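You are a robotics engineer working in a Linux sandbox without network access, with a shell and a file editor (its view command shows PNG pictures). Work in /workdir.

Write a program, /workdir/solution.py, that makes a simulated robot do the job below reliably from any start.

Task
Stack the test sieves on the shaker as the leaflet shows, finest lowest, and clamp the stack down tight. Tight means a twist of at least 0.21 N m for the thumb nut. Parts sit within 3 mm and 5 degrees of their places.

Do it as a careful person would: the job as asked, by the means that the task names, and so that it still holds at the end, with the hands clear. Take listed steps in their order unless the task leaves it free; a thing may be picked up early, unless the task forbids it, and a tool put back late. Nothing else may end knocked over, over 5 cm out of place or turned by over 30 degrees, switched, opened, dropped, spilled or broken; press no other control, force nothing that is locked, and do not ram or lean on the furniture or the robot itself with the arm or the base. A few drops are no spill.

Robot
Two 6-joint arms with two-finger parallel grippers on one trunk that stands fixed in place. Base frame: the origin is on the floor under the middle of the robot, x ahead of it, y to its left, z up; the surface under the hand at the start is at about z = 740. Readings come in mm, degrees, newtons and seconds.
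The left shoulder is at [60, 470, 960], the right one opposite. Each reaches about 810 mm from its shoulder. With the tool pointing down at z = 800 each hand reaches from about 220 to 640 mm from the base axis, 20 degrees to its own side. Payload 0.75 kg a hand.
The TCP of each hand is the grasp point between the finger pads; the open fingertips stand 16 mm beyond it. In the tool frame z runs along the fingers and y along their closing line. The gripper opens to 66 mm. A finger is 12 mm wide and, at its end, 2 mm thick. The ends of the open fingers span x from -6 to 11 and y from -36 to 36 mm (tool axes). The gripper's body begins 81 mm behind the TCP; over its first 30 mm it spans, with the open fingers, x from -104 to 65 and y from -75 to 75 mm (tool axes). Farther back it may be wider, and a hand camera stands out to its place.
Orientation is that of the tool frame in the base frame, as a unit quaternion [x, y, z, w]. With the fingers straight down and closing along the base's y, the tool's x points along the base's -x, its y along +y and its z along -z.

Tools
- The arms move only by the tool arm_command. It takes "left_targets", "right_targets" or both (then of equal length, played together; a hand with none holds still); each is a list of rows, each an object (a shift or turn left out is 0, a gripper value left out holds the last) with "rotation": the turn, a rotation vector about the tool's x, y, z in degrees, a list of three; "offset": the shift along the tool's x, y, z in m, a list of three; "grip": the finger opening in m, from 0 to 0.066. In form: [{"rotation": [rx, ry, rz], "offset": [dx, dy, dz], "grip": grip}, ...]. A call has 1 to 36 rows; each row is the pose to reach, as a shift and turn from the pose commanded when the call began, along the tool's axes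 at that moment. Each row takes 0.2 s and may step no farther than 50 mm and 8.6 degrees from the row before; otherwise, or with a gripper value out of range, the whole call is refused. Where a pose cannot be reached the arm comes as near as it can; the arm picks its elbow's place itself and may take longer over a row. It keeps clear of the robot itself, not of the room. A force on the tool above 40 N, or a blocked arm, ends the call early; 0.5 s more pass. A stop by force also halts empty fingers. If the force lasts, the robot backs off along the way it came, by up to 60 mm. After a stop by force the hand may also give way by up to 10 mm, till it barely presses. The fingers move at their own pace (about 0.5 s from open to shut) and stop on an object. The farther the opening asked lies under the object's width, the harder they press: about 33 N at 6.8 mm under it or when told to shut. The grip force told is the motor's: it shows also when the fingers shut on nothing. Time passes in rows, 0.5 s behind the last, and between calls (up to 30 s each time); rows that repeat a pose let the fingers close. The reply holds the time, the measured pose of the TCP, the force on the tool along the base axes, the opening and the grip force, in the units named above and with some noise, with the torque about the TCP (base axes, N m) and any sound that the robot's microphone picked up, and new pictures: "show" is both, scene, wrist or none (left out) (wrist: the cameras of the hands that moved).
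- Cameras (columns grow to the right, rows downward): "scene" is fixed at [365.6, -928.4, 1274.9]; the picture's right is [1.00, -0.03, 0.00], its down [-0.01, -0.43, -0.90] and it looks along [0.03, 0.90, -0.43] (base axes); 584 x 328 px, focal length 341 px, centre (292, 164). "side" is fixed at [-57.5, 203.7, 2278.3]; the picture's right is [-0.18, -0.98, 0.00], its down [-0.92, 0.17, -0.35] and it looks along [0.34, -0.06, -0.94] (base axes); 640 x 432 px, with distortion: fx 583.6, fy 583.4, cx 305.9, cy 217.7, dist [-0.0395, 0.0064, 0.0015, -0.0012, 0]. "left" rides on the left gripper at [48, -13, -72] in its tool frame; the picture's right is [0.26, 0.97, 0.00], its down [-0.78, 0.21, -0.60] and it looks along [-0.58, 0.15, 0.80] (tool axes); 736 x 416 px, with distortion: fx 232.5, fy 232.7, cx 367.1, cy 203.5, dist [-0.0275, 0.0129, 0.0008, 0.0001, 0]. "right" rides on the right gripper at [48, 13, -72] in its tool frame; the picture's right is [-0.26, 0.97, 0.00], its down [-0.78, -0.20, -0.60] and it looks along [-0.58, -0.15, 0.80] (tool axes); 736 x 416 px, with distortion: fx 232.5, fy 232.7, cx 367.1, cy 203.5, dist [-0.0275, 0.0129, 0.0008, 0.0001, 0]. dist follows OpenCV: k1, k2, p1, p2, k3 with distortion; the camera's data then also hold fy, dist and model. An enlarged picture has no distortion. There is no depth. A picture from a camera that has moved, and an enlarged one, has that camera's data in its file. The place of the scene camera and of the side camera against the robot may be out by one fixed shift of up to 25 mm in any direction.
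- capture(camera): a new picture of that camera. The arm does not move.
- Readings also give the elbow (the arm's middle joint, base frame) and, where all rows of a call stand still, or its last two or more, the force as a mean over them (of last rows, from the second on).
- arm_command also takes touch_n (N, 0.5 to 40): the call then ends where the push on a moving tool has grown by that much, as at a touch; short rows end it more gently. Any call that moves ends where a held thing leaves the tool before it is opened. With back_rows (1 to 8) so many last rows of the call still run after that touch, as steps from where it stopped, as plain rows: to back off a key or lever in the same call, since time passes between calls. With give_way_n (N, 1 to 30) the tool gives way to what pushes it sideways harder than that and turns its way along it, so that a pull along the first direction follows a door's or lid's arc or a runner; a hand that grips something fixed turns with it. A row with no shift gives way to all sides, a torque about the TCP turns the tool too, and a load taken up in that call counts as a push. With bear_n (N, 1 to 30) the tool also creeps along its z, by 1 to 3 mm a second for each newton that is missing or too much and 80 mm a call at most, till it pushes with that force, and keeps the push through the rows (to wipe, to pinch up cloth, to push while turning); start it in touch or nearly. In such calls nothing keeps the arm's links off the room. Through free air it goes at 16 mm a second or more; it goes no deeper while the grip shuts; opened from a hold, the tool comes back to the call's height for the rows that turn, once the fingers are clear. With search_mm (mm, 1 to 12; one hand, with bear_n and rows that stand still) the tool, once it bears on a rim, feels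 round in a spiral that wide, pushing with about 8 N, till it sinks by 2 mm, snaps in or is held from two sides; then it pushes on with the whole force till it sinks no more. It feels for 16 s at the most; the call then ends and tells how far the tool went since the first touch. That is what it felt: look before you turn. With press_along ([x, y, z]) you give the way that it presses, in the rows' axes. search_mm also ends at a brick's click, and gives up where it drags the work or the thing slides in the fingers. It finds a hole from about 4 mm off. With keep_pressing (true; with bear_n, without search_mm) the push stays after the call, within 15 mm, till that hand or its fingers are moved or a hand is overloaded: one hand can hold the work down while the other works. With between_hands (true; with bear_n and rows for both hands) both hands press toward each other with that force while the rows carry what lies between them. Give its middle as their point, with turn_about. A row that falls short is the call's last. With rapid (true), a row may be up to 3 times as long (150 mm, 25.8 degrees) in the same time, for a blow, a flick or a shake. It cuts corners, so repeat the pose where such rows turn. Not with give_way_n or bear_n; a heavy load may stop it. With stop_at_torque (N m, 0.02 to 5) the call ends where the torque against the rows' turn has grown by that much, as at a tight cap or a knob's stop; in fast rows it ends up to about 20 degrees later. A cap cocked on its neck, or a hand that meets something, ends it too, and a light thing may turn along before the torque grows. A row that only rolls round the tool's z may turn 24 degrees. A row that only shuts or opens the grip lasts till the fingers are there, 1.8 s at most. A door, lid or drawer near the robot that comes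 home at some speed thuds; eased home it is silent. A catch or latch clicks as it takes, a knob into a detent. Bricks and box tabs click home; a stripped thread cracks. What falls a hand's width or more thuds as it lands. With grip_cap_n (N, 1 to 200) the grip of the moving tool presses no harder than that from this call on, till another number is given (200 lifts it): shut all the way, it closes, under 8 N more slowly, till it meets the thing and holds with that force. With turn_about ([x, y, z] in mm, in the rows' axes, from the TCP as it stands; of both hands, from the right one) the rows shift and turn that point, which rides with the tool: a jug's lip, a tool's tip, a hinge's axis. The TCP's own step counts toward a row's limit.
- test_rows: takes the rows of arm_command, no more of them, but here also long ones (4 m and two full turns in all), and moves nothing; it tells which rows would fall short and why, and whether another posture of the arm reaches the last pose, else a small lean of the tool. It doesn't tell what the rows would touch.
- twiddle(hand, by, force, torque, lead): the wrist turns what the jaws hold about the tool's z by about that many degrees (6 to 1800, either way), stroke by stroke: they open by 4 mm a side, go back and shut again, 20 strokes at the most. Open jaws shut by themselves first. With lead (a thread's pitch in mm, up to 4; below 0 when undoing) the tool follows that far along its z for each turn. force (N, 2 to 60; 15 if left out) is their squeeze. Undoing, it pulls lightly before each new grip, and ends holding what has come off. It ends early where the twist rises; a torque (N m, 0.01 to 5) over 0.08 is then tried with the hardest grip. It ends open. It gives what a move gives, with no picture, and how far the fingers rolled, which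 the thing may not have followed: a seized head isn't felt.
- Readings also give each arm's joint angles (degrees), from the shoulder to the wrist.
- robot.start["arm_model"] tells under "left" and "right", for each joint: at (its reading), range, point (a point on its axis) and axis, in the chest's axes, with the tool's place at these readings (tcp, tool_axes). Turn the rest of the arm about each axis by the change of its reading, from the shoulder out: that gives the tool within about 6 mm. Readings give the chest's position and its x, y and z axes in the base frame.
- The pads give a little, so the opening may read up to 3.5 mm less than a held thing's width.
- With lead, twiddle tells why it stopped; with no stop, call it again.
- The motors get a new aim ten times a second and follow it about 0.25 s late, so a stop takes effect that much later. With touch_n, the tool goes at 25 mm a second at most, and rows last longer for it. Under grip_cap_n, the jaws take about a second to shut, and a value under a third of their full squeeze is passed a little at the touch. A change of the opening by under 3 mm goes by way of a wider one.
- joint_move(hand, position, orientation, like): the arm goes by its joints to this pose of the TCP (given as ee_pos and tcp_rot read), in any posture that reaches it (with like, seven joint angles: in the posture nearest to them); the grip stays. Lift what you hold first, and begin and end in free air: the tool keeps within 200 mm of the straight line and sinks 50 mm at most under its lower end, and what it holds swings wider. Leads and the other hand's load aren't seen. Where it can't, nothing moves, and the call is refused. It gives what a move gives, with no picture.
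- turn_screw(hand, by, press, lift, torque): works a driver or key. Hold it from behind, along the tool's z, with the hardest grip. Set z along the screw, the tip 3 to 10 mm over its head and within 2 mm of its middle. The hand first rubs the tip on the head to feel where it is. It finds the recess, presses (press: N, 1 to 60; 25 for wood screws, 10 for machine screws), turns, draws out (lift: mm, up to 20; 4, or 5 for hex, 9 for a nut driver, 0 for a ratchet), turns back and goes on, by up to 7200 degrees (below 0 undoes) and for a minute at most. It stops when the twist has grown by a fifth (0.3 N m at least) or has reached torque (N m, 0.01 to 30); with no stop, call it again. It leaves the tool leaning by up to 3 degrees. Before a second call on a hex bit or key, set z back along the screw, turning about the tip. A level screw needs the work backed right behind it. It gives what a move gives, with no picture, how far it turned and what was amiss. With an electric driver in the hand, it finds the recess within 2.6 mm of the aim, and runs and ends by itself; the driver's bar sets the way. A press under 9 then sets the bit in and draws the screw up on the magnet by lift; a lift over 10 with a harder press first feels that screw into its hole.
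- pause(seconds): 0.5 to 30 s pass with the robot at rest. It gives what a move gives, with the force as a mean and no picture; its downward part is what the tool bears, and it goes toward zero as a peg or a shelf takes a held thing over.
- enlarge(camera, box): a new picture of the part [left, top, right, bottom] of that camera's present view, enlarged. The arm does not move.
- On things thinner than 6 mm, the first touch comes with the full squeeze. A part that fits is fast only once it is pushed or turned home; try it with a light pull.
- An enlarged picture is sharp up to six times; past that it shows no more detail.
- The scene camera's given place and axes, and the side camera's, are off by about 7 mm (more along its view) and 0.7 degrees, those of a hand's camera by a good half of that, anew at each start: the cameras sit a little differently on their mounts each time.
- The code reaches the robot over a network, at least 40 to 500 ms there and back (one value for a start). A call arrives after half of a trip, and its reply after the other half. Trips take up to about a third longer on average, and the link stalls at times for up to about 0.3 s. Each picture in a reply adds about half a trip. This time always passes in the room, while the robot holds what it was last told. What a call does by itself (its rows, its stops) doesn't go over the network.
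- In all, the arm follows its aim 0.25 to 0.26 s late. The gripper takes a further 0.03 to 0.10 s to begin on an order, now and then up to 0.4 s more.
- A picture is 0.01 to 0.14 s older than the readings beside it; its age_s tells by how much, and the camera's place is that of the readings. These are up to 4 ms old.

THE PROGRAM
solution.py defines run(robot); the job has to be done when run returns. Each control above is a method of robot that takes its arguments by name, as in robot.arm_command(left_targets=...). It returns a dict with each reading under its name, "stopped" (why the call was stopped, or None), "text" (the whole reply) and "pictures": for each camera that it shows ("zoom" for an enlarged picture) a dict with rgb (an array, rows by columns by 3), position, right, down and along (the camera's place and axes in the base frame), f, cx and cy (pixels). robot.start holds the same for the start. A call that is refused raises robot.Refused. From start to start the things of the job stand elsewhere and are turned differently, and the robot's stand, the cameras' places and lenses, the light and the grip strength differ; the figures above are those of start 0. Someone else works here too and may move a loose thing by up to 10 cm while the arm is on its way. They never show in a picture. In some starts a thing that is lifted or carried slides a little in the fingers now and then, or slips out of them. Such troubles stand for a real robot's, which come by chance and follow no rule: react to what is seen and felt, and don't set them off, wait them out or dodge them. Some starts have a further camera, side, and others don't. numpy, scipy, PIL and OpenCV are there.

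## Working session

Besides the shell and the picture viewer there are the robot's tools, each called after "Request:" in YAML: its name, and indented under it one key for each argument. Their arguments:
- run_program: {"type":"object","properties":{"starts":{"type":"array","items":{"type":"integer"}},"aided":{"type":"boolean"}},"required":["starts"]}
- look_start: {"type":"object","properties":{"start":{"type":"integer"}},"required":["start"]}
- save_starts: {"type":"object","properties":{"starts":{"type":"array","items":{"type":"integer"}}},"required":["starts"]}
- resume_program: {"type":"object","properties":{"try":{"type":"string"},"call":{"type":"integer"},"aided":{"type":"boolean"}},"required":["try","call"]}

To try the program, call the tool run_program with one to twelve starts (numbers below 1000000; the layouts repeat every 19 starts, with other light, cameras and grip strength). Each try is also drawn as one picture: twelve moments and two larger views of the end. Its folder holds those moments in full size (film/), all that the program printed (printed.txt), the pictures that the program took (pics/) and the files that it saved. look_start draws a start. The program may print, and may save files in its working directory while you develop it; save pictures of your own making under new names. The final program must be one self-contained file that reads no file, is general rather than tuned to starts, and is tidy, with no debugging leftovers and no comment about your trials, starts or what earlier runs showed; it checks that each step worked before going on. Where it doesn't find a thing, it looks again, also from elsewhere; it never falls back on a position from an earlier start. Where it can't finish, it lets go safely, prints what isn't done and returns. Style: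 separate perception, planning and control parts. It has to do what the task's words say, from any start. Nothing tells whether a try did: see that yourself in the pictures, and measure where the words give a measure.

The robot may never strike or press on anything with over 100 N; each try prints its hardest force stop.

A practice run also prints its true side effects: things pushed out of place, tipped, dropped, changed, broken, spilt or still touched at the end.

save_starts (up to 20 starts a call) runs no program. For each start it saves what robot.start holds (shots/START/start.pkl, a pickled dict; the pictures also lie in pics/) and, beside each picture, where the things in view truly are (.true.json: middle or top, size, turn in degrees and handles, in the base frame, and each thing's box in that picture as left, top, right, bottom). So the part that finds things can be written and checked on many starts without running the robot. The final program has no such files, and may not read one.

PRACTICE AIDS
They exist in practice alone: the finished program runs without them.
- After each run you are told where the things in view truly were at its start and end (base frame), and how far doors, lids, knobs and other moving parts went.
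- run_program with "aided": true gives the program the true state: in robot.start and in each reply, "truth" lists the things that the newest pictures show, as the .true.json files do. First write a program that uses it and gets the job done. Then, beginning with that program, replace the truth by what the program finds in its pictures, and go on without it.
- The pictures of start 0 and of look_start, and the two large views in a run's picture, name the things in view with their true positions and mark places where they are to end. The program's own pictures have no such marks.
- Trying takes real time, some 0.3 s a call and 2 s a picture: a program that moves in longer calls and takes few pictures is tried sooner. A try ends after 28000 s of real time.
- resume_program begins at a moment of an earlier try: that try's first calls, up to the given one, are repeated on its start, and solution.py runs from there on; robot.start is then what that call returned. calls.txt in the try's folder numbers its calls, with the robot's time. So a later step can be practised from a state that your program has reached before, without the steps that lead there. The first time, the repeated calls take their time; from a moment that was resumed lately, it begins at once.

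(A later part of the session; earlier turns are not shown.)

```bash
cd /workdir; wc -l src/*.py dev/*.py; cat dev/r2.py; cat dev/spy.py; cat dev/build.py
```

```text
   123 src/a_base.py
   223 src/b_models.py
   140 src/c_belief.py
   154 src/d_vision.py
   233 src/e_scene.py
   296 src/f_plan.py
   199 src/g_control.py
   337 src/h_job.py
    36 dev/base.py
     5 dev/build.py
    20 dev/e1.py
    25 dev/e2.py
    29 dev/e3.py
    14 dev/e4.py
     4 dev/ed.py
    19 dev/kin0.py
     5 dev/l1.py
    29 dev/lib.py
    26 dev/n1.py
    29 dev/n2.py
    26 dev/n3.py
    12 dev/n4.py
   105 dev/off.py
     6 dev/ov.py
     3 dev/r1.py
     2 dev/r2.py
    13 dev/snap.py
   111 dev/spy.py
    26 dev/x1.py
    16 dev/x2.py
    18 dev/x3.py
    22 dev/x4.py
    16 dev/x5.py
  2322 total
def main(robot):
    job = resumed(robot, '/workdir/runs/021_start2', 'end'); job.clamp()
# ---- development harness
import pickle, time, traceback, os, sys
np.set_printoptions(precision=2, suppress=True, linewidth=200)
LOG = open('log.txt', 'w'); G = dict(calls=0, view=None, n=0, job=None, t=0.0, truth=None, moves=[])
def log(*a): print('[%d %.0fs]' % (G['calls'], G['t']), *a, file=LOG, flush=True)
def sixs(T): s = to_step(T); return np.r_[s[:3], s[3:] / DEG]
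class Spy:
    def __init__(self, robot): self.r = robot; self.start = robot.start; self.Refused = robot.Refused
    def __getattr__(self, name):
        f = getattr(self.r, name)
        def call(**k):
            try: r = f(**k)
            except self.Refused as e: log('REFUSED', name, e); raise
            G['calls'] += 1; G['t'] = r.get('time', G['t']); G['last'] = r
            if r.get('truth'): G['truth'] = r['truth']
            if name not in ('capture', 'enlarge'):
                G['moves'].append((G['calls'], name, k, {a: b for a, b in r.items() if a not in ('pictures', 'truth')}))
                extra = [l for l in r['text'].splitlines() if not l.startswith(('time', 'left_', 'right_', 'chest', 'left joints allow', 'right joints allow'))]
                if r.get('stopped') or extra: log('   REPLY', name, r.get('stopped'), extra)
            return r
        return call
def state(job):
    B = job.belief
    return dict(errors={h: B.errors[h].copy() for h in HANDS}, postures=dict(B.postures), openings=dict(B.openings), cov=B.cov.copy(), mounts=B.mounts,
                chains={h: dict(B.chains[h].__dict__) for h in HANDS},
                bodies={n: {k: v for k, v in b.__dict__.items() if k != 'shape'} for n, b in B.bodies.items()},
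                arms={h: {k: (v.name if k == 'load' and v else v) for k, v in a.__dict__.items() if k not in ('robot', 'belief', 'chain')} for h, a in job.arms.items()},
                job={k: v for k, v in job.__dict__.items() if isinstance(v, (set, dict, list, int, float)) and k not in ('bodies', 'arms')}, calls=G['calls'])
def flush_view():
    v = G['view']
    if v is None: return
    im = np.ascontiguousarray(((v.rgb[:, :, ::-1] / 255.) ** .7 * 255).astype(np.uint8))
    for P, col in v.marks:
        for u in v.project(P):
            if abs(u).max() < 1e4: x, y = int(round(u[0])), int(round(u[1])); cv2.rectangle(im, (x, y), (x + 1, y), col, -1)
    cv2.putText(im, str(v.n), (4, 16), 0, .6, (0, 255, 255), 2)
    cv2.imwrite('o%03d.jpg' % v.n, im); G['view'] = None
def hook(cls, name):
    def deco(f):
        old = getattr(cls, name); setattr(cls, name, lambda self, *a, **k: f(old, self, *a, **k))
    return deco
@hook(Eyes, 'picture')
def _(old, self, hand, box=None):
    flush_view(); v = old(self, hand, box); G['n'] += 1; v.n = G['n']; v.marks = []; G['view'] = v
    pickle.dump(dict(hand=hand, png=cv2.imencode('.png', v.rgb)[1], f=v.focal, c=v.centre, dist=v.dist, opening=v.opening, state=state(G['job']), truth=G['truth']), open('s%03d.pkl' % v.n, 'wb'))
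    log('  look', v.n, hand, None if box is None else np.round(box)); return v
@hook(Scene, 'match')
def _(old, self, view, body, within=None):
    m = old(self, view, body, within); G['m'] = m; return m
@hook(Scene, 'track')
def _(old, self, view, body, *a, **k):
    ok = old(self, view, body, *a, **k); m = G['m']; sh = m.share
    log('    track', body.name, 'OK' if ok else 'FAIL', 'sup %.2f sh %.2f sc %.2f' % (m.support, sh, m.score), sixs(inv(m.expected) @ m.pose))
    if hasattr(view, 'marks') and np.isfinite(m.score): view.marks.append((carry(m.pose, m._visible(m.pose)[:, :3]), (0, 255, 0) if ok else (0, 0, 255)))
    return ok
@hook(Scene, 'adopt')
def _(old, self, view, name, pose, m):
    old(self, view, name, pose, m); log('    adopt', name, self.bodies[name].pose[:3, 3], 'sc %.2f' % m.score)
    if hasattr(view, 'marks'): view.marks.append((carry(m.pose, m._visible(m.pose)[:, :3]), (255, 255, 0)))
D6 = np.array([1, 1, 1, DEG, DEG, DEG])
@hook(Arm, 'dock')
def _(old, self, goal, spot, angle):
    m0 = self.miss(goal, spot); old(self, goal, spot, angle); log('  dock', m0 / D6, '->', self.miss(goal, spot) / D6)
@hook(Planner, 'move')
def _(old, self, body, *a):
    t = time.process_time(); m = old(self, body, *a); g = m.grip
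    log('MOVE', body.name, 'label' if body.label_known else '', g.hand, 'twist %.0f lean %.0f spin %.0f turn %.0f cost %.1f' % (g.twist / DEG, g.lean / DEG, g.spin / DEG, wrap(m.turn) / DEG, m.cost), None if m.spot is None else m.spot[:2, 3], '%.1fs' % (time.process_time() - t)); return m
@hook(Arm, 'sink')
def _(old, self, depth, *a, **k):
    spot = np.array([3, 0, 9.]) if self.load is None else carry(self.load.pose, np.array([0, 0, -self.load.shape.height])); goal = shift(z=-depth) @ self.tool()
    old(self, depth, *a, **k); log('  sink %.1f' % depth, self.miss(goal, spot) / D6, 'F', self.wrench, 'w', self.opening)
@hook(Job, 'release')
def _(old, self, arm, rest, spread):
    body = arm.load; log(' release', body.name, sixs(inv(rest) @ self.belief.place(body))); ok = old(self, arm, rest, spread); log(' rests', ok, sixs(inv(rest) @ body.pose)); return ok
for _n in ('pick', 'insert', 'set_down', 'inspect', 'survey', 'park', 'stack', 'screw', 'tighten', 'watcher'):
    def _h(old, self, *a, _n=_n, **k):
        if _n in ('stack', 'screw'): pickle.dump(state(self), open('mark_%s%d.pkl' % (_n, G['calls']), 'wb'))
        if _n not in ('survey', 'inspect'): log(' ' + _n, *[getattr(x, 'name', getattr(x, 'hand', x if isinstance(x, str) else '')) for x in a])
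        r = old(self, *a, **k)
        if _n == 'tighten': log(' TWIST', r)
        return r
    hook(Job, _n)(_h)
@hook(Job, 'recover')
def _(old, self):
    log('TROUBLE', repr(sys.exc_info()[1])); old(self)
@hook(Job, 'gap_under')
def _(old, self, arm, nut):
    g = old(self, arm, nut); log(' GAP %.2f' % g, sixs(inv(self.seat(nut)) @ nut.pose)); return g
@hook(Job, 'swing')
def _(old, self, arm, nut, grips, *a, **k):
    old(self, arm, nut, grips, *a, **k); log('  swing %.0f lean %.0f' % (grips[-1].spin / DEG, grips[-1].lean / DEG), arm.miss(grips[-1].tool(nut.pose), Fingers.pinch[:3, 3]) / D6, arm.wrench, arm.opening)
@hook(Job, '__init__')
def _(old, self, robot):
    G['job'] = self; old(self, robot)
def restore(job, S):
    B = job.belief; B.errors = S['errors']; B.postures = S['postures']; B.openings = S.get('openings', B.openings); B.cov = S['cov']; B.mounts = S['mounts']
    for n, d in S['bodies'].items(): B.bodies[n].__dict__.update(d)
    for h, d in S['arms'].items():
        job.arms[h].__dict__.update(d); job.arms[h].load = B.bodies[d['load']] if d['load'] else None
    job.__dict__.update(S['job']); G['calls'] = S['calls']
    if job.shaker.pose is not None: job.planner.fence()
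def resumed(robot, folder, mark):
    robot.start = pickle.load(open(folder + '/start.pkl', 'rb')); job = Job(robot); restore(job, pickle.load(open('%s/mark_%s.pkl' % (folder, mark), 'rb'))); return job
_run = run; main = _run
def run(robot):
    spy = Spy(robot); t = time.process_time()
    try: main(spy)
    except Exception: log(traceback.format_exc()); print(traceback.format_exc()[-600:])
    finally:
        flush_view(); pickle.dump(G['moves'], open('moves.pkl', 'wb')); pickle.dump(spy.start, open('start.pkl', 'wb')); log('END cpu %.0f' % (time.process_time() - t))
        if G['job']: pickle.dump(state(G['job']), open('mark_end.pkl', 'wb'))
"""build.py [extra.py]: joins the modules, and a development tail, into solution.py"""
import sys,glob
s=''.join(open(f).read() for f in sorted(glob.glob('/workdir/src/*.py'))).rstrip()+'\n'
for f in sys.argv[1:]: s+='\n\n'+open('/workdir/dev/'+f).read()
open('/workdir/solution.py','w').write(s); compile(s,'s','exec'); print(len(s.splitlines()),'lines')
```

```bash
cd /workdir; cat src/a_base.py src/b_models.py src/c_belief.py
```

```text
"""Stacks the test sieves on the shaker and clamps the stack down.

Parts: geometry, models, perception, planning, control and the job itself.
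Lengths are in mm, angles in radians, poses are 4 x 4 matrices. A part's frame
lies in the middle of its top face, with z up.
"""
import itertools
import math
from contextlib import contextmanager

import cv2
import numpy as np
from numpy.linalg import inv, norm
from scipy.ndimage import gaussian_filter1d, maximum_filter
from scipy.spatial.distance import cdist
from scipy.spatial.transform import Rotation

DEG = math.pi / 180
TABLE_Z = 740.0
HANDS = ("left", "right")
OTHER = {"left": "right", "right": "left"}


class Trouble(Exception):
    """A step did not work out and may be tried again."""


class Stopped(Trouble):
    """The robot ended a move early."""


# ---------------------------------------------------------------- geometry

def shift(x=0.0, y=0.0, z=0.0):
    pose = np.eye(4)
    pose[:3, 3] = x, y, z
    return pose


def turn_y(angle):
    c, s = math.cos(angle), math.sin(angle)
    return np.array([[c, 0, s, 0], [0, 1, 0, 0], [-s, 0, c, 0], [0, 0, 0, 1.0]])


def turn_z(angle):
    c, s = math.cos(angle), math.sin(angle)
    return np.array([[c, -s, 0, 0], [s, c, 0, 0], [0, 0, 1, 0], [0, 0, 0, 1.0]])


def to_pose(step):
    """The pose given by a shift and a rotation vector."""
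    pose = shift(*step[:3])
    pose[:3, :3] = cv2.Rodrigues(np.array(step[3:], float))[0]
    return pose


def to_step(pose):
    return np.r_[pose[:3, 3], Rotation.from_matrix(pose[:3, :3]).as_rotvec()]


def carry(pose, points):
    return points @ pose[:3, :3].T + pose[:3, 3]


def adjoint(pose):
    """Takes a small motion in the axes of pose to the axes that pose is given in."""
    out = np.zeros((6, 6))
    out[:3, :3] = out[3:, 3:] = pose[:3, :3]
    out[:3, 3:] = np.cross(pose[:3, 3], pose[:3, :3].T).T
    return out


def blend(a, b, share):
    return a @ to_pose(share * to_step(inv(a) @ b))


def wrap(angle, period=2 * math.pi):
    return (angle + period / 2) % period - period / 2


def heading(pose):
    return math.atan2(pose[1, 0], pose[0, 0])


def tilt(pose):
    return math.acos(np.clip(pose[2, 2], -1, 1))


def upright(x, y, z, yaw=0.0):
    return shift(x, y, z) @ turn_z(yaw)


def tool_down(yaw, lean=0.0):
    """Fingers down. The camera is on the side opposite to yaw; lean lowers that side."""
    return turn_z(yaw) @ turn_y(math.pi - lean)


# Convex solids are arrays of planes: outward normal and offset.

def block(low, high):
    return np.r_[np.c_[np.eye(3), -np.array(high, float)], np.c_[-np.eye(3), low]]


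def prism(radius, low, high, y=0.0, sides=20):
    a = np.arange(sides) * 2 * math.pi / sides
    walls = np.c_[np.cos(a), np.sin(a), 0 * a, -radius * math.cos(math.pi / sides) - y * np.sin(a)]
    return np.r_[walls, [[0, 0, 1, -high], [0, 0, -1, low]]]


def distance_to(solid, points):
    return (points @ solid[:, :3].T + solid[:, 3]).max(1)


def hidden_by(solid, points, eye, margin):
    """Which points the solid, grown by margin, hides from the eye."""
    a = points @ solid[:, :3].T + solid[:, 3] - margin
    b = solid[:, :3] @ eye + solid[:, 3] - margin
    t = a / np.where(abs(a - b) < 1e-9, 1e-9, a - b)
    enter = np.where(a > 0, np.where(b > 0, 2, t), 0).max(1)
    leave = np.where((a <= 0) & (b > 0), t, 1).min(1)
    return enter < leave


# ------------------------------------------------------------------ models
# An edge is an array of rows: a point and the edge's direction there. A part's shape gives its
# edges and solids, the angle after which it looks the same (period, 0 if round), how far a fit of
# it is trusted (doubt), how it is gripped, and how deep it sinks into its seat (entry).

def circle(radius, z, count, x=0.0, y=0.0):
    a = (np.arange(count) + 0.5) * 2 * math.pi / count
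    c, s = np.cos(a), np.sin(a)
    return np.c_[x + radius * c, y + radius * s, z + 0 * a, -s, c, 0 * a]


def line(a, b, count):
    a, b = np.array(a, float), np.array(b, float)
    share = (np.arange(count)[:, None] + 0.5) / count
    return np.c_[a + share * (b - a), np.tile((b - a) / norm(b - a), (count, 1))]


def outline(half_x, half_y, z, spacing):
    corners = [(half_x, half_y, z), (-half_x, half_y, z), (-half_x, -half_y, z), (half_x, -half_y, z)]
    return np.vstack([line(corners[i - 1], corners[i], max(3, int(math.dist(corners[i - 1], corners[i]) / spacing)))
                      for i in range(4)])


def facing(edge, eye):
    """The part of an anticlockwise edge whose wall faces the eye."""
    sight = eye - edge[:, :3]
    return edge[sight[:, 0] * edge[:, 4] - sight[:, 1] * edge[:, 3] > 0.05 * norm(sight, axis=1)]


def seen_into(edge, eye, radius):
    """The part of a sunken edge that shows through the round opening at z = 0."""
    share = -edge[:, 2:3] / (eye[2] - edge[:, 2:3])
    return edge[norm(edge[:, :2] + share * (eye[:2] - edge[:, :2]), axis=1) < radius]


def not_behind(solids, edge, eye):
    for solid in solids:
        edge = edge[~hidden_by(solid, edge[:, :3], eye, -0.5)]
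    return edge


def flanks(radius, low, high, count, eye, y=0.0):
    """The two outlines of an upright cylinder."""
    reach = math.hypot(eye[0], eye[1] - y)
    if reach < radius + 0.25 * abs(eye[2] - high):
        return np.zeros((0, 6))
    a = math.atan2(eye[1] - y, eye[0]) + np.array([-1, 1]) * math.acos(radius / reach)
    return np.vstack([line((u, v, low), (u, v, high), count)
                      for u, v in zip(radius * np.cos(a), y + radius * np.sin(a))])


def chamfered(radius, size, count, eye, outward=1):
    """The top edge of a wall, outside (1) or inside (-1), where its chamfer shows."""
    low, high = circle(radius, -size, count), circle(radius - outward * size, 0, count)
    normal = np.c_[outward * low[:, :2] / radius, np.ones(count)]
    return np.where((((eye - low[:, :3]) * normal).sum(1) > 0)[:, None], low, high)


class Sieve:
    radius, bore, pitch, height = 38.5, 36.0, 18.0, 24.0
    floor, label = (32.8, -16.0), 22 * DEG
    period, doubt = 0.0, 0.15
    solids = [prism(radius, -pitch, 0)]
    stencil = np.r_[circle(radius, 0, 120), circle(bore, 0, 120)]
    pinch, width, opening, entry = (37.25, 0, -6.0), 2.5, 20.0, 6.0
    settling, askew = (1, 1, 2, 2.5, 2.5, 1), 2.2 * DEG
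    twists, leans = (-math.pi / 2, math.pi / 2), (0, 7, 14, 21, 28, 35, 42, 48, -10, -20, -35, -45)

    def edges(self, eye):
        return np.vstack([chamfered(self.radius, 0.45, 64, eye), chamfered(self.bore, 0.45, 64, eye, -1),
                          seen_into(circle(*self.floor, 40), eye, self.bore - 0.7),
                          facing(circle(self.radius, -self.pitch, 48), eye),
                          flanks(self.radius, -self.pitch + 2, -2, 4, eye)])


class Pan(Sieve):
    floor = (35.9, -15.2)


class Cover:
    radius, knob, pitch, height = 38.5, 12.0, 21.0, 27.0
    disc = -18.0
    period, doubt = 0.0, 0.2
    solids = [prism(radius, -pitch, disc), prism(knob, disc, 0)]
    stencil = np.r_[circle(radius, disc, 240)]
    pinch, width, opening, entry = (0, 0, -8.0), 24.0, 44.0, 6.0
    settling, askew = (1, 1, 2, 2.5, 2.5, 1), 2.2 * DEG
    twists, leans = (0,), (0, 8, 16, 24, 30, 36, 42)

    def edges(self, eye):
        return np.vstack([not_behind(self.solids[1:], circle(self.radius, self.disc, 72), eye), circle(self.knob, 0, 36),
                          facing(circle(self.radius, -self.pitch, 48), eye),
                          facing(circle(self.knob, self.disc, 24), eye),
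                          flanks(self.knob, self.disc + 1, -1, 7, eye)])


class Yoke:
    radius, half_width, height, pitch, span, hole = 95.0, 12.0, 14.0, 14.0, 78.0, 4.9
    period, doubt = math.pi, 0.2
    solids = [block((-radius, -half_width, -height), (radius, half_width, 0))]
    stencil = np.r_[outline(radius, half_width, 0, 3), outline(radius, half_width, 0, 0.7)[:34],
                    -outline(radius, half_width, 0, 0.7)[:34]]
    pinch, width, opening, entry = (0, 0, -5.5), 24.0, 44.0, 26.0
    settling, askew = (1, 1, 2, 2.5, 2.5, 1), 2.2 * DEG
    twists, leans = (0,), (0, 8, 16, 24, 30, 35, -24, -32, -40, -46)

    def edges(self, eye):
        return np.vstack([outline(self.radius, self.half_width, 0, 3.5),
                          facing(outline(self.radius, self.half_width, -self.height, 6), eye),
                          circle(self.hole, 0, 16, self.span), circle(self.hole, 0, 16, -self.span)])


class Nut:
    radius, height, wheel, hole, lead = 16.0, 18.0, 12.0, 4.3, 1.25
    period, doubt = 0.0, 0.2
    solids = [prism(radius, -wheel, 0), prism(8.5, -height, -wheel)]
    stencil = np.r_[circle(radius - 0.5, 0, 60), circle(hole, 0, 16)]
    pinch, width, opening, entry = (0, 0, -6.0), 32.0, 50.0, 4.5
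    settling, askew = (0.5, 0.5, 1.5, 3, 3, 1), 9 * DEG
    twists, leans = (0,), (0, 8, 16, 24, 30, 36, 42, 47)

    def edges(self, eye):
        return np.vstack([chamfered(self.radius, 1.05, 48, eye), circle(self.hole, 0, 24),
                          facing(circle(self.radius, -self.wheel, 36), eye),
                          flanks(self.radius + 0.25, 1 - self.wheel, -2, 6, eye)])


class Shaker:
    """Its frame lies in the middle of the deck."""
    radius, height, deck = 110.0, 45.5, (49.5, 94.6)
    ring, span, post, shoulder, stud, tip = 6.5, 78.0, 7.5, 172.0, 4.0, 198.0
    period, doubt = math.pi, 0.25
    solids = [block((-72, -107, -height), (72, 107, -2)),
              prism(post, 0, shoulder, span, 10), prism(post, 0, shoulder, -span, 10),
              prism(stud, shoulder, tip, span, 10), prism(stud, shoulder, tip, -span, 10),
              block((-12, -135, -height), (12, 135, -37))]
    stencil = np.r_[outline(*deck, 0, 3), circle(36, ring, 60), circle(40, ring, 60)]

    def edges(self, eye):
        flat = np.r_[outline(*self.deck, 0, 7), circle(36, self.ring, 32), circle(40, self.ring, 32)]
        found = [not_behind(self.solids[1:], flat, eye)]
        for y in (-self.span, self.span):
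            found += [flanks(self.post, 6, self.shoulder - 2, 22, eye, y), circle(self.post - 0.2, self.shoulder, 14, 0, y),
                      flanks(self.stud - 0.3, self.shoulder + 4, self.tip - 2, 6, eye, y)]
        return np.vstack(found)


class Fingers:
    """The two fingers in the tool frame."""
    tip, near, far, thickness = 14.0, 8.2, -1.7, 2.09
    pinch = shift((near + far) / 2, 0, tip - 5)
    radius, period, doubt = 33.0, 2 * math.pi, 0.1

    def __init__(self, opening):
        self.half = opening / 2 - 0.08
        self.solids = []
        for side in (-1, 1):
            planes = np.array([[0, 0, 1, -self.tip], [0, 0, -1, -81], [0, -side, 0, self.half],
                               [0, side, 0.47, -self.half - self.thickness - 0.47 * self.tip],
                               [1, 0, 0.23, -self.near - 0.23 * self.tip], [-1, 0, 0.38, self.far - 0.38 * self.tip]])
            self.solids.append(planes / norm(planes[:, :3], axis=1)[:, None])

    def edges(self, eye):
        found = []
        for side in (-1, 1):
            near, far = np.array([[self.near, side * self.half, self.tip], [self.far, side * self.half, self.tip]])
            ridge = near + (0, side * self.thickness, 0)
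            outer, inner = np.array([[0.203, side * 0.442, -1], [-0.351, side * 0.099, -1]])
            found += [line(near - (1, 0, 0), far + (1, 0, 0), 8), line(ridge + 1.5 * outer, ridge + 38 * outer, 20),
                      line(far + 1.5 * inner, far + 42 * inner, 20)]
        return np.vstack(found)


class Chain:
    """Kinematics of one arm: waist, shoulder, elbow, forearm roll, wrist pitch and hand roll."""
    LOW = np.array([-120, -80, 12, -120, 8, -171]) * DEG
    HIGH = np.array([120, 81, 150, 120, 124, 171]) * DEG
    SIGN = np.array([-1, 1, 1, -1, 1, -1])

    def __init__(self, model, chest):
        points = np.array(model["point"])
        self.shoulder = points[1] + chest
        self.upper, self.fore = math.dist(points[1], points[3]), math.dist(points[3], points[5])
        self.hand = math.dist(points[5], model["tcp"])

    def frames(self, q):
        """The frame behind each joint, and the tool's."""
        out = [shift(*self.shoulder) @ turn_z(-q[0])]
        for link in (turn_y(q[1]), shift(z=self.upper) @ turn_y(q[2]), shift(z=self.fore) @ turn_z(-q[3]),
                     turn_y(q[4]), turn_z(-q[5]), shift(z=self.hand)):
            out.append(out[-1] @ link)
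        return np.array(out)

    def tool(self, q):
        return self.frames(q)[-1]

    def bones(self, q):
        """Points along the forearm and the hand."""
        elbow, wrist, tool = self.frames(q)[[2, 3, 6], :3, 3]
        return np.r_[np.linspace(elbow, wrist, 7), np.linspace(wrist, tool, 5)[1:]]

    def twists(self, frames):
        """How each joint moves the tool, one column a joint."""
        axes = frames[range(6), :3, [2, 1, 1, 2, 1, 2]] * self.SIGN[:, None]
        return np.c_[np.cross(frames[:6, :3, 3], axes), axes].T

    def joints(self, pose):
        """The elbow-up posture for a pose; out of reach, the arm is stretched toward it."""
        x, y, z = pose[:3, 3] - self.hand * pose[:3, 2] - self.shoulder
        cosine = (x * x + y * y + z * z - self.upper ** 2 - self.fore ** 2) / (2 * self.upper * self.fore)
        elbow = math.acos(max(-1, min(1, cosine)))
        waist = -math.atan2(y, x)
        shoulder = math.atan2(math.hypot(x, y), z) - math.atan2(self.fore * math.sin(elbow),
                                                                self.upper + self.fore * math.cos(elbow))
        r = (turn_z(-waist) @ turn_y(shoulder + elbow))[:3, :3].T @ pose[:3, :3]
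        return np.array([waist, shoulder, elbow, -math.atan2(r[1, 2], r[0, 2]),
                         math.acos(max(-1, min(1, r[2, 2]))), -math.atan2(r[2, 1], -r[2, 0])])

    def room(self, q):
        """The angle left to the nearest limit."""
        return min((q - self.LOW).min(), (self.HIGH - q).min())


# -------------------------------------------------------------- perception

class Body:
    """A thing on the table (holder None, pose in the base frame) or in a hand (pose in its tool frame)."""

    def __init__(self, name, shape, slot):
        self.name, self.shape, self.slot = name, shape, slot
        self.pose = self.holder = None
        self.placed = self.label_known = False
        self.quality = 0.0


class Belief:
    """One Kalman filter over the poses of all things and the errors of both arms.

    An arm's true pose differs from its readings by an offset, a scale and a sag of the joints, by
    the place of its base, and by a drift that is only the same at nearby poses.
    """
    OFFSET, SCALE, SAG, BASE, DRIFT, MOUNT = (slice(6 * i, 6 * i + 6) for i in range(6))
    SPREAD = np.r_[np.array([1.5, 1.5, 1.5, 3, 3, 3]) * DEG, [0.008] * 6, np.array([0, 1, 1, 1, 1, 0]) * 0.4 * DEG / 300,
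                   [6, 6, 6], [0.5 * DEG] * 3, [0.8] * 3, [0.22 * DEG] * 3, [3, 3, 5], [0.6 * DEG] * 3]
    MID_POSTURE = np.array([0, 40, 70, 0, 70, 0]) * DEG

    def __init__(self, chains, mounts, shapes):
        self.chains, self.mounts = chains, mounts
        size = len(self.SPREAD)
        self.slots = {hand: np.arange(size) + size * i for i, hand in enumerate(HANDS)}
        self.errors = {hand: np.zeros(size) for hand in HANDS}
        self.postures, self.openings = {}, {}
        self.bodies = {name: Body(name, shape, np.arange(6) + 2 * size + 6 * i)
                       for i, (name, shape) in enumerate(shapes.items())}
        self.cov = np.diag(np.r_[self.SPREAD, self.SPREAD, np.zeros(6 * len(shapes))] ** 2)

    def known(self):
        return [body for body in self.bodies.values() if body.pose is not None]

    def _tool(self, hand, q):
        chain, error = self.chains[hand], self.errors[hand]
        frames = chain.frames(q)
        twists = chain.twists(frames)
        lever = twists[2] + np.cross(twists[3:].T, carry(frames[-1], np.array([0, 0, -110.0])))[:, 2]
        away = q - self.MID_POSTURE
        about = shift(*chain.shoulder)
        pose = (about @ to_pose(error[self.BASE]) @ inv(about)
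                @ chain.tool(q + error[self.OFFSET] + error[self.SCALE] * away + error[self.SAG] * lever))
        return pose @ to_pose(error[self.DRIFT]), np.c_[twists, twists * away, twists * lever,
                                                        adjoint(about), adjoint(pose), np.zeros((6, 6))]

    def tool(self, hand, q=None):
        """Where the tool truly is, now or in the posture q."""
        return self._tool(hand, self.postures[hand] if q is None else q)[0]

    def mount(self, hand):
        return self.mounts[hand] @ to_pose(self.errors[hand][self.MOUNT])

    def camera(self, hand):
        return self.tool(hand) @ self.mount(hand)

    def place(self, body):
        return body.pose if body.holder is None else self.tool(body.holder) @ body.pose

    def posture_for(self, hand, goal, rounds=4):
        """The posture to be read when the tool truly is at goal."""
        chain, read = self.chains[hand], goal
        for _ in range(rounds):
            q = chain.joints(read)
            read = chain.tool(q) @ inv(self.tool(hand, q)) @ goal
        return chain.joints(read)

    def moved(self, hand, q):
        if hand in self.postures:
            step = to_step(inv(self.chains[hand].tool(self.postures[hand])) @ self.chains[hand].tool(q))
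            keep = math.exp(-norm(step[:3]) / 200 - norm(step[3:]) / (45 * DEG))
            rows = self.slots[hand][self.DRIFT]
            self.errors[hand][self.DRIFT] *= keep
            self.cov[rows] *= keep
            self.cov[:, rows] *= keep
            self.cov[rows, rows] += (1 - keep ** 2) * self.SPREAD[self.DRIFT] ** 2
        self.postures[hand] = q

    def assume(self, body, pose, spread, holder=None):
        """Forgets what was known of a body's pose.

        The spread, in mm and degrees along its axes, is relative to the holder or else to the shaker.
        """
        body.pose, body.holder = pose, holder
        self.cov[body.slot] = self.cov[:, body.slot] = 0
        shaker = self.bodies["shaker"]
        if holder is None and body is not shaker:
            follow = adjoint(inv(pose) @ shaker.pose)
            self.cov[body.slot] = follow @ self.cov[shaker.slot]
            self.cov[:, body.slot] = self.cov[:, shaker.slot] @ follow.T
        self.loosen(body, spread)

    def loosen(self, body, spread, about=None):
        """Lets a body move by this spread, along its own axes or those of the frame about."""
        motion = np.eye(6) if about is None else adjoint(inv(body.pose) @ about)
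        motion = motion * spread * [1, 1, 1, DEG, DEG, DEG]
        self.cov[np.ix_(body.slot, body.slot)] += motion @ motion.T

    def respin(self, body, angle):
        """Turns the frame of a round body about its axis."""
        body.pose = body.pose @ turn_z(angle)
        change = adjoint(turn_z(-angle))
        self.cov[body.slot] = change @ self.cov[body.slot]
        self.cov[:, body.slot] = self.cov[:, body.slot] @ change.T

    def sight(self, hand, body):
        """A body's pose in a hand's camera, and how it depends on the state."""
        tool, by_arm = self._tool(hand, self.postures[hand])
        camera, place = tool @ self.mount(hand), self.place(body)
        motion = np.zeros((6, len(self.cov)))
        motion[:, self.slots[hand]] -= by_arm
        motion[:, self.slots[hand][self.MOUNT]] -= adjoint(camera)
        if body.holder:
            motion[:, self.slots[body.holder]] += self._tool(body.holder, self.postures[body.holder])[1]
        if body.slot is not None:
            motion[:, body.slot] += adjoint(place)
        return inv(camera) @ place, adjoint(inv(place)) @ motion

    def absorb(self, hand, body, match):
        """Updates the state with a match of the body's edges in that hand's picture."""
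        by_size = np.r_[(inv(match.pose)[:3, 3] - match.middle) / body.shape.radius, 0, 0, 0]
        doubt = body.shape.doubt * np.c_[adjoint(shift(*match.middle)) * [1, 1, 1, DEG, DEG, DEG], by_size]
        soften = inv(4 * np.eye(6) + match.information @ doubt @ doubt.T)
        information, pull = soften @ match.information, soften @ match.pull
        total = np.zeros(len(self.cov))
        for _ in range(3):
            pose, motion = self.sight(hand, body)
            gain = self.cov @ motion.T @ inv(np.eye(6) + information @ motion @ self.cov @ motion.T)
            change = gain @ (pull - information @ (to_step(inv(match.pose) @ pose) - motion @ total)) - total
            total += change
            for side in HANDS:
                self.errors[side] += change[self.slots[side]]
            for other in self.known():
                other.pose = other.pose @ to_pose(change[other.slot])
        self.cov -= gain @ information @ motion @ self.cov
        self.cov = (self.cov + self.cov.T) / 2
```

Request:
resume_program:
  try: "021_start2"
  call: 291

```text
start 2: the program ran to its end; ended at 1023 s after 240 calls; force stops 0; side effects: none; picture: runs/027_start2/film.png
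truly, at the start (base frame, mm): catch pan middle [529.0, 547.0, 752.0], turned -15.0 degrees; test sieve middle [345.0, 2.0, 752.0], turned -102.0 degrees; test sieve middle [447.0, 427.0, 752.0], turned 150.0 degrees; test sieve middle [556.0, -125.0, 752.0], turned -99.0 degrees; test sieve middle [589.0, 408.0, 752.0], turned 153.0 degrees; test sieve middle [352.0, -109.0, 752.0], turned -99.0 degrees; test sieve middle [405.0, 563.0, 752.0], turned 121.0 degrees; test sieve middle [463.0, -1.0, 752.0], turned 2.0 degrees; sieve cover middle [578.0, 681.0, 753.0], turned 101.0 degrees; clamp yoke middle [413.0, -275.0, 747.0], turned 69.0 degrees; thumb nut middle [315.0, 209.0, 749.0], turned 157.0 degrees; thumb nut middle [307.0, 304.0, 749.0], turned 69.0 degrees
truly, at the end (base frame, mm): catch pan middle [490.0, 189.0, 798.0], turned -106.0 degrees; test sieve middle [490.0, 189.0, 816.0], turned -89.0 degrees; test sieve middle [490.0, 190.0, 834.0], turned 90.0 degrees; test sieve middle [491.0, 190.0, 852.0], turned -97.0 degrees; test sieve middle [490.0, 191.0, 870.0], turned 92.0 degrees; test sieve middle [491.0, 191.0, 887.0], turned -88.0 degrees; test sieve middle [491.0, 191.0, 905.0], turned 86.0 degrees; test sieve middle [491.0, 191.0, 923.0], turned 94.0 degrees; sieve cover middle [491.0, 191.0, 943.0], turned 41.0 degrees; clamp yoke middle [491.0, 190.0, 965.0], turned 90.0 degrees; thumb nut middle [490.0, 112.0, 981.0], turned 88.0 degrees; thumb nut middle [490.0, 268.0, 981.0], turned 59.0 degrees
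```

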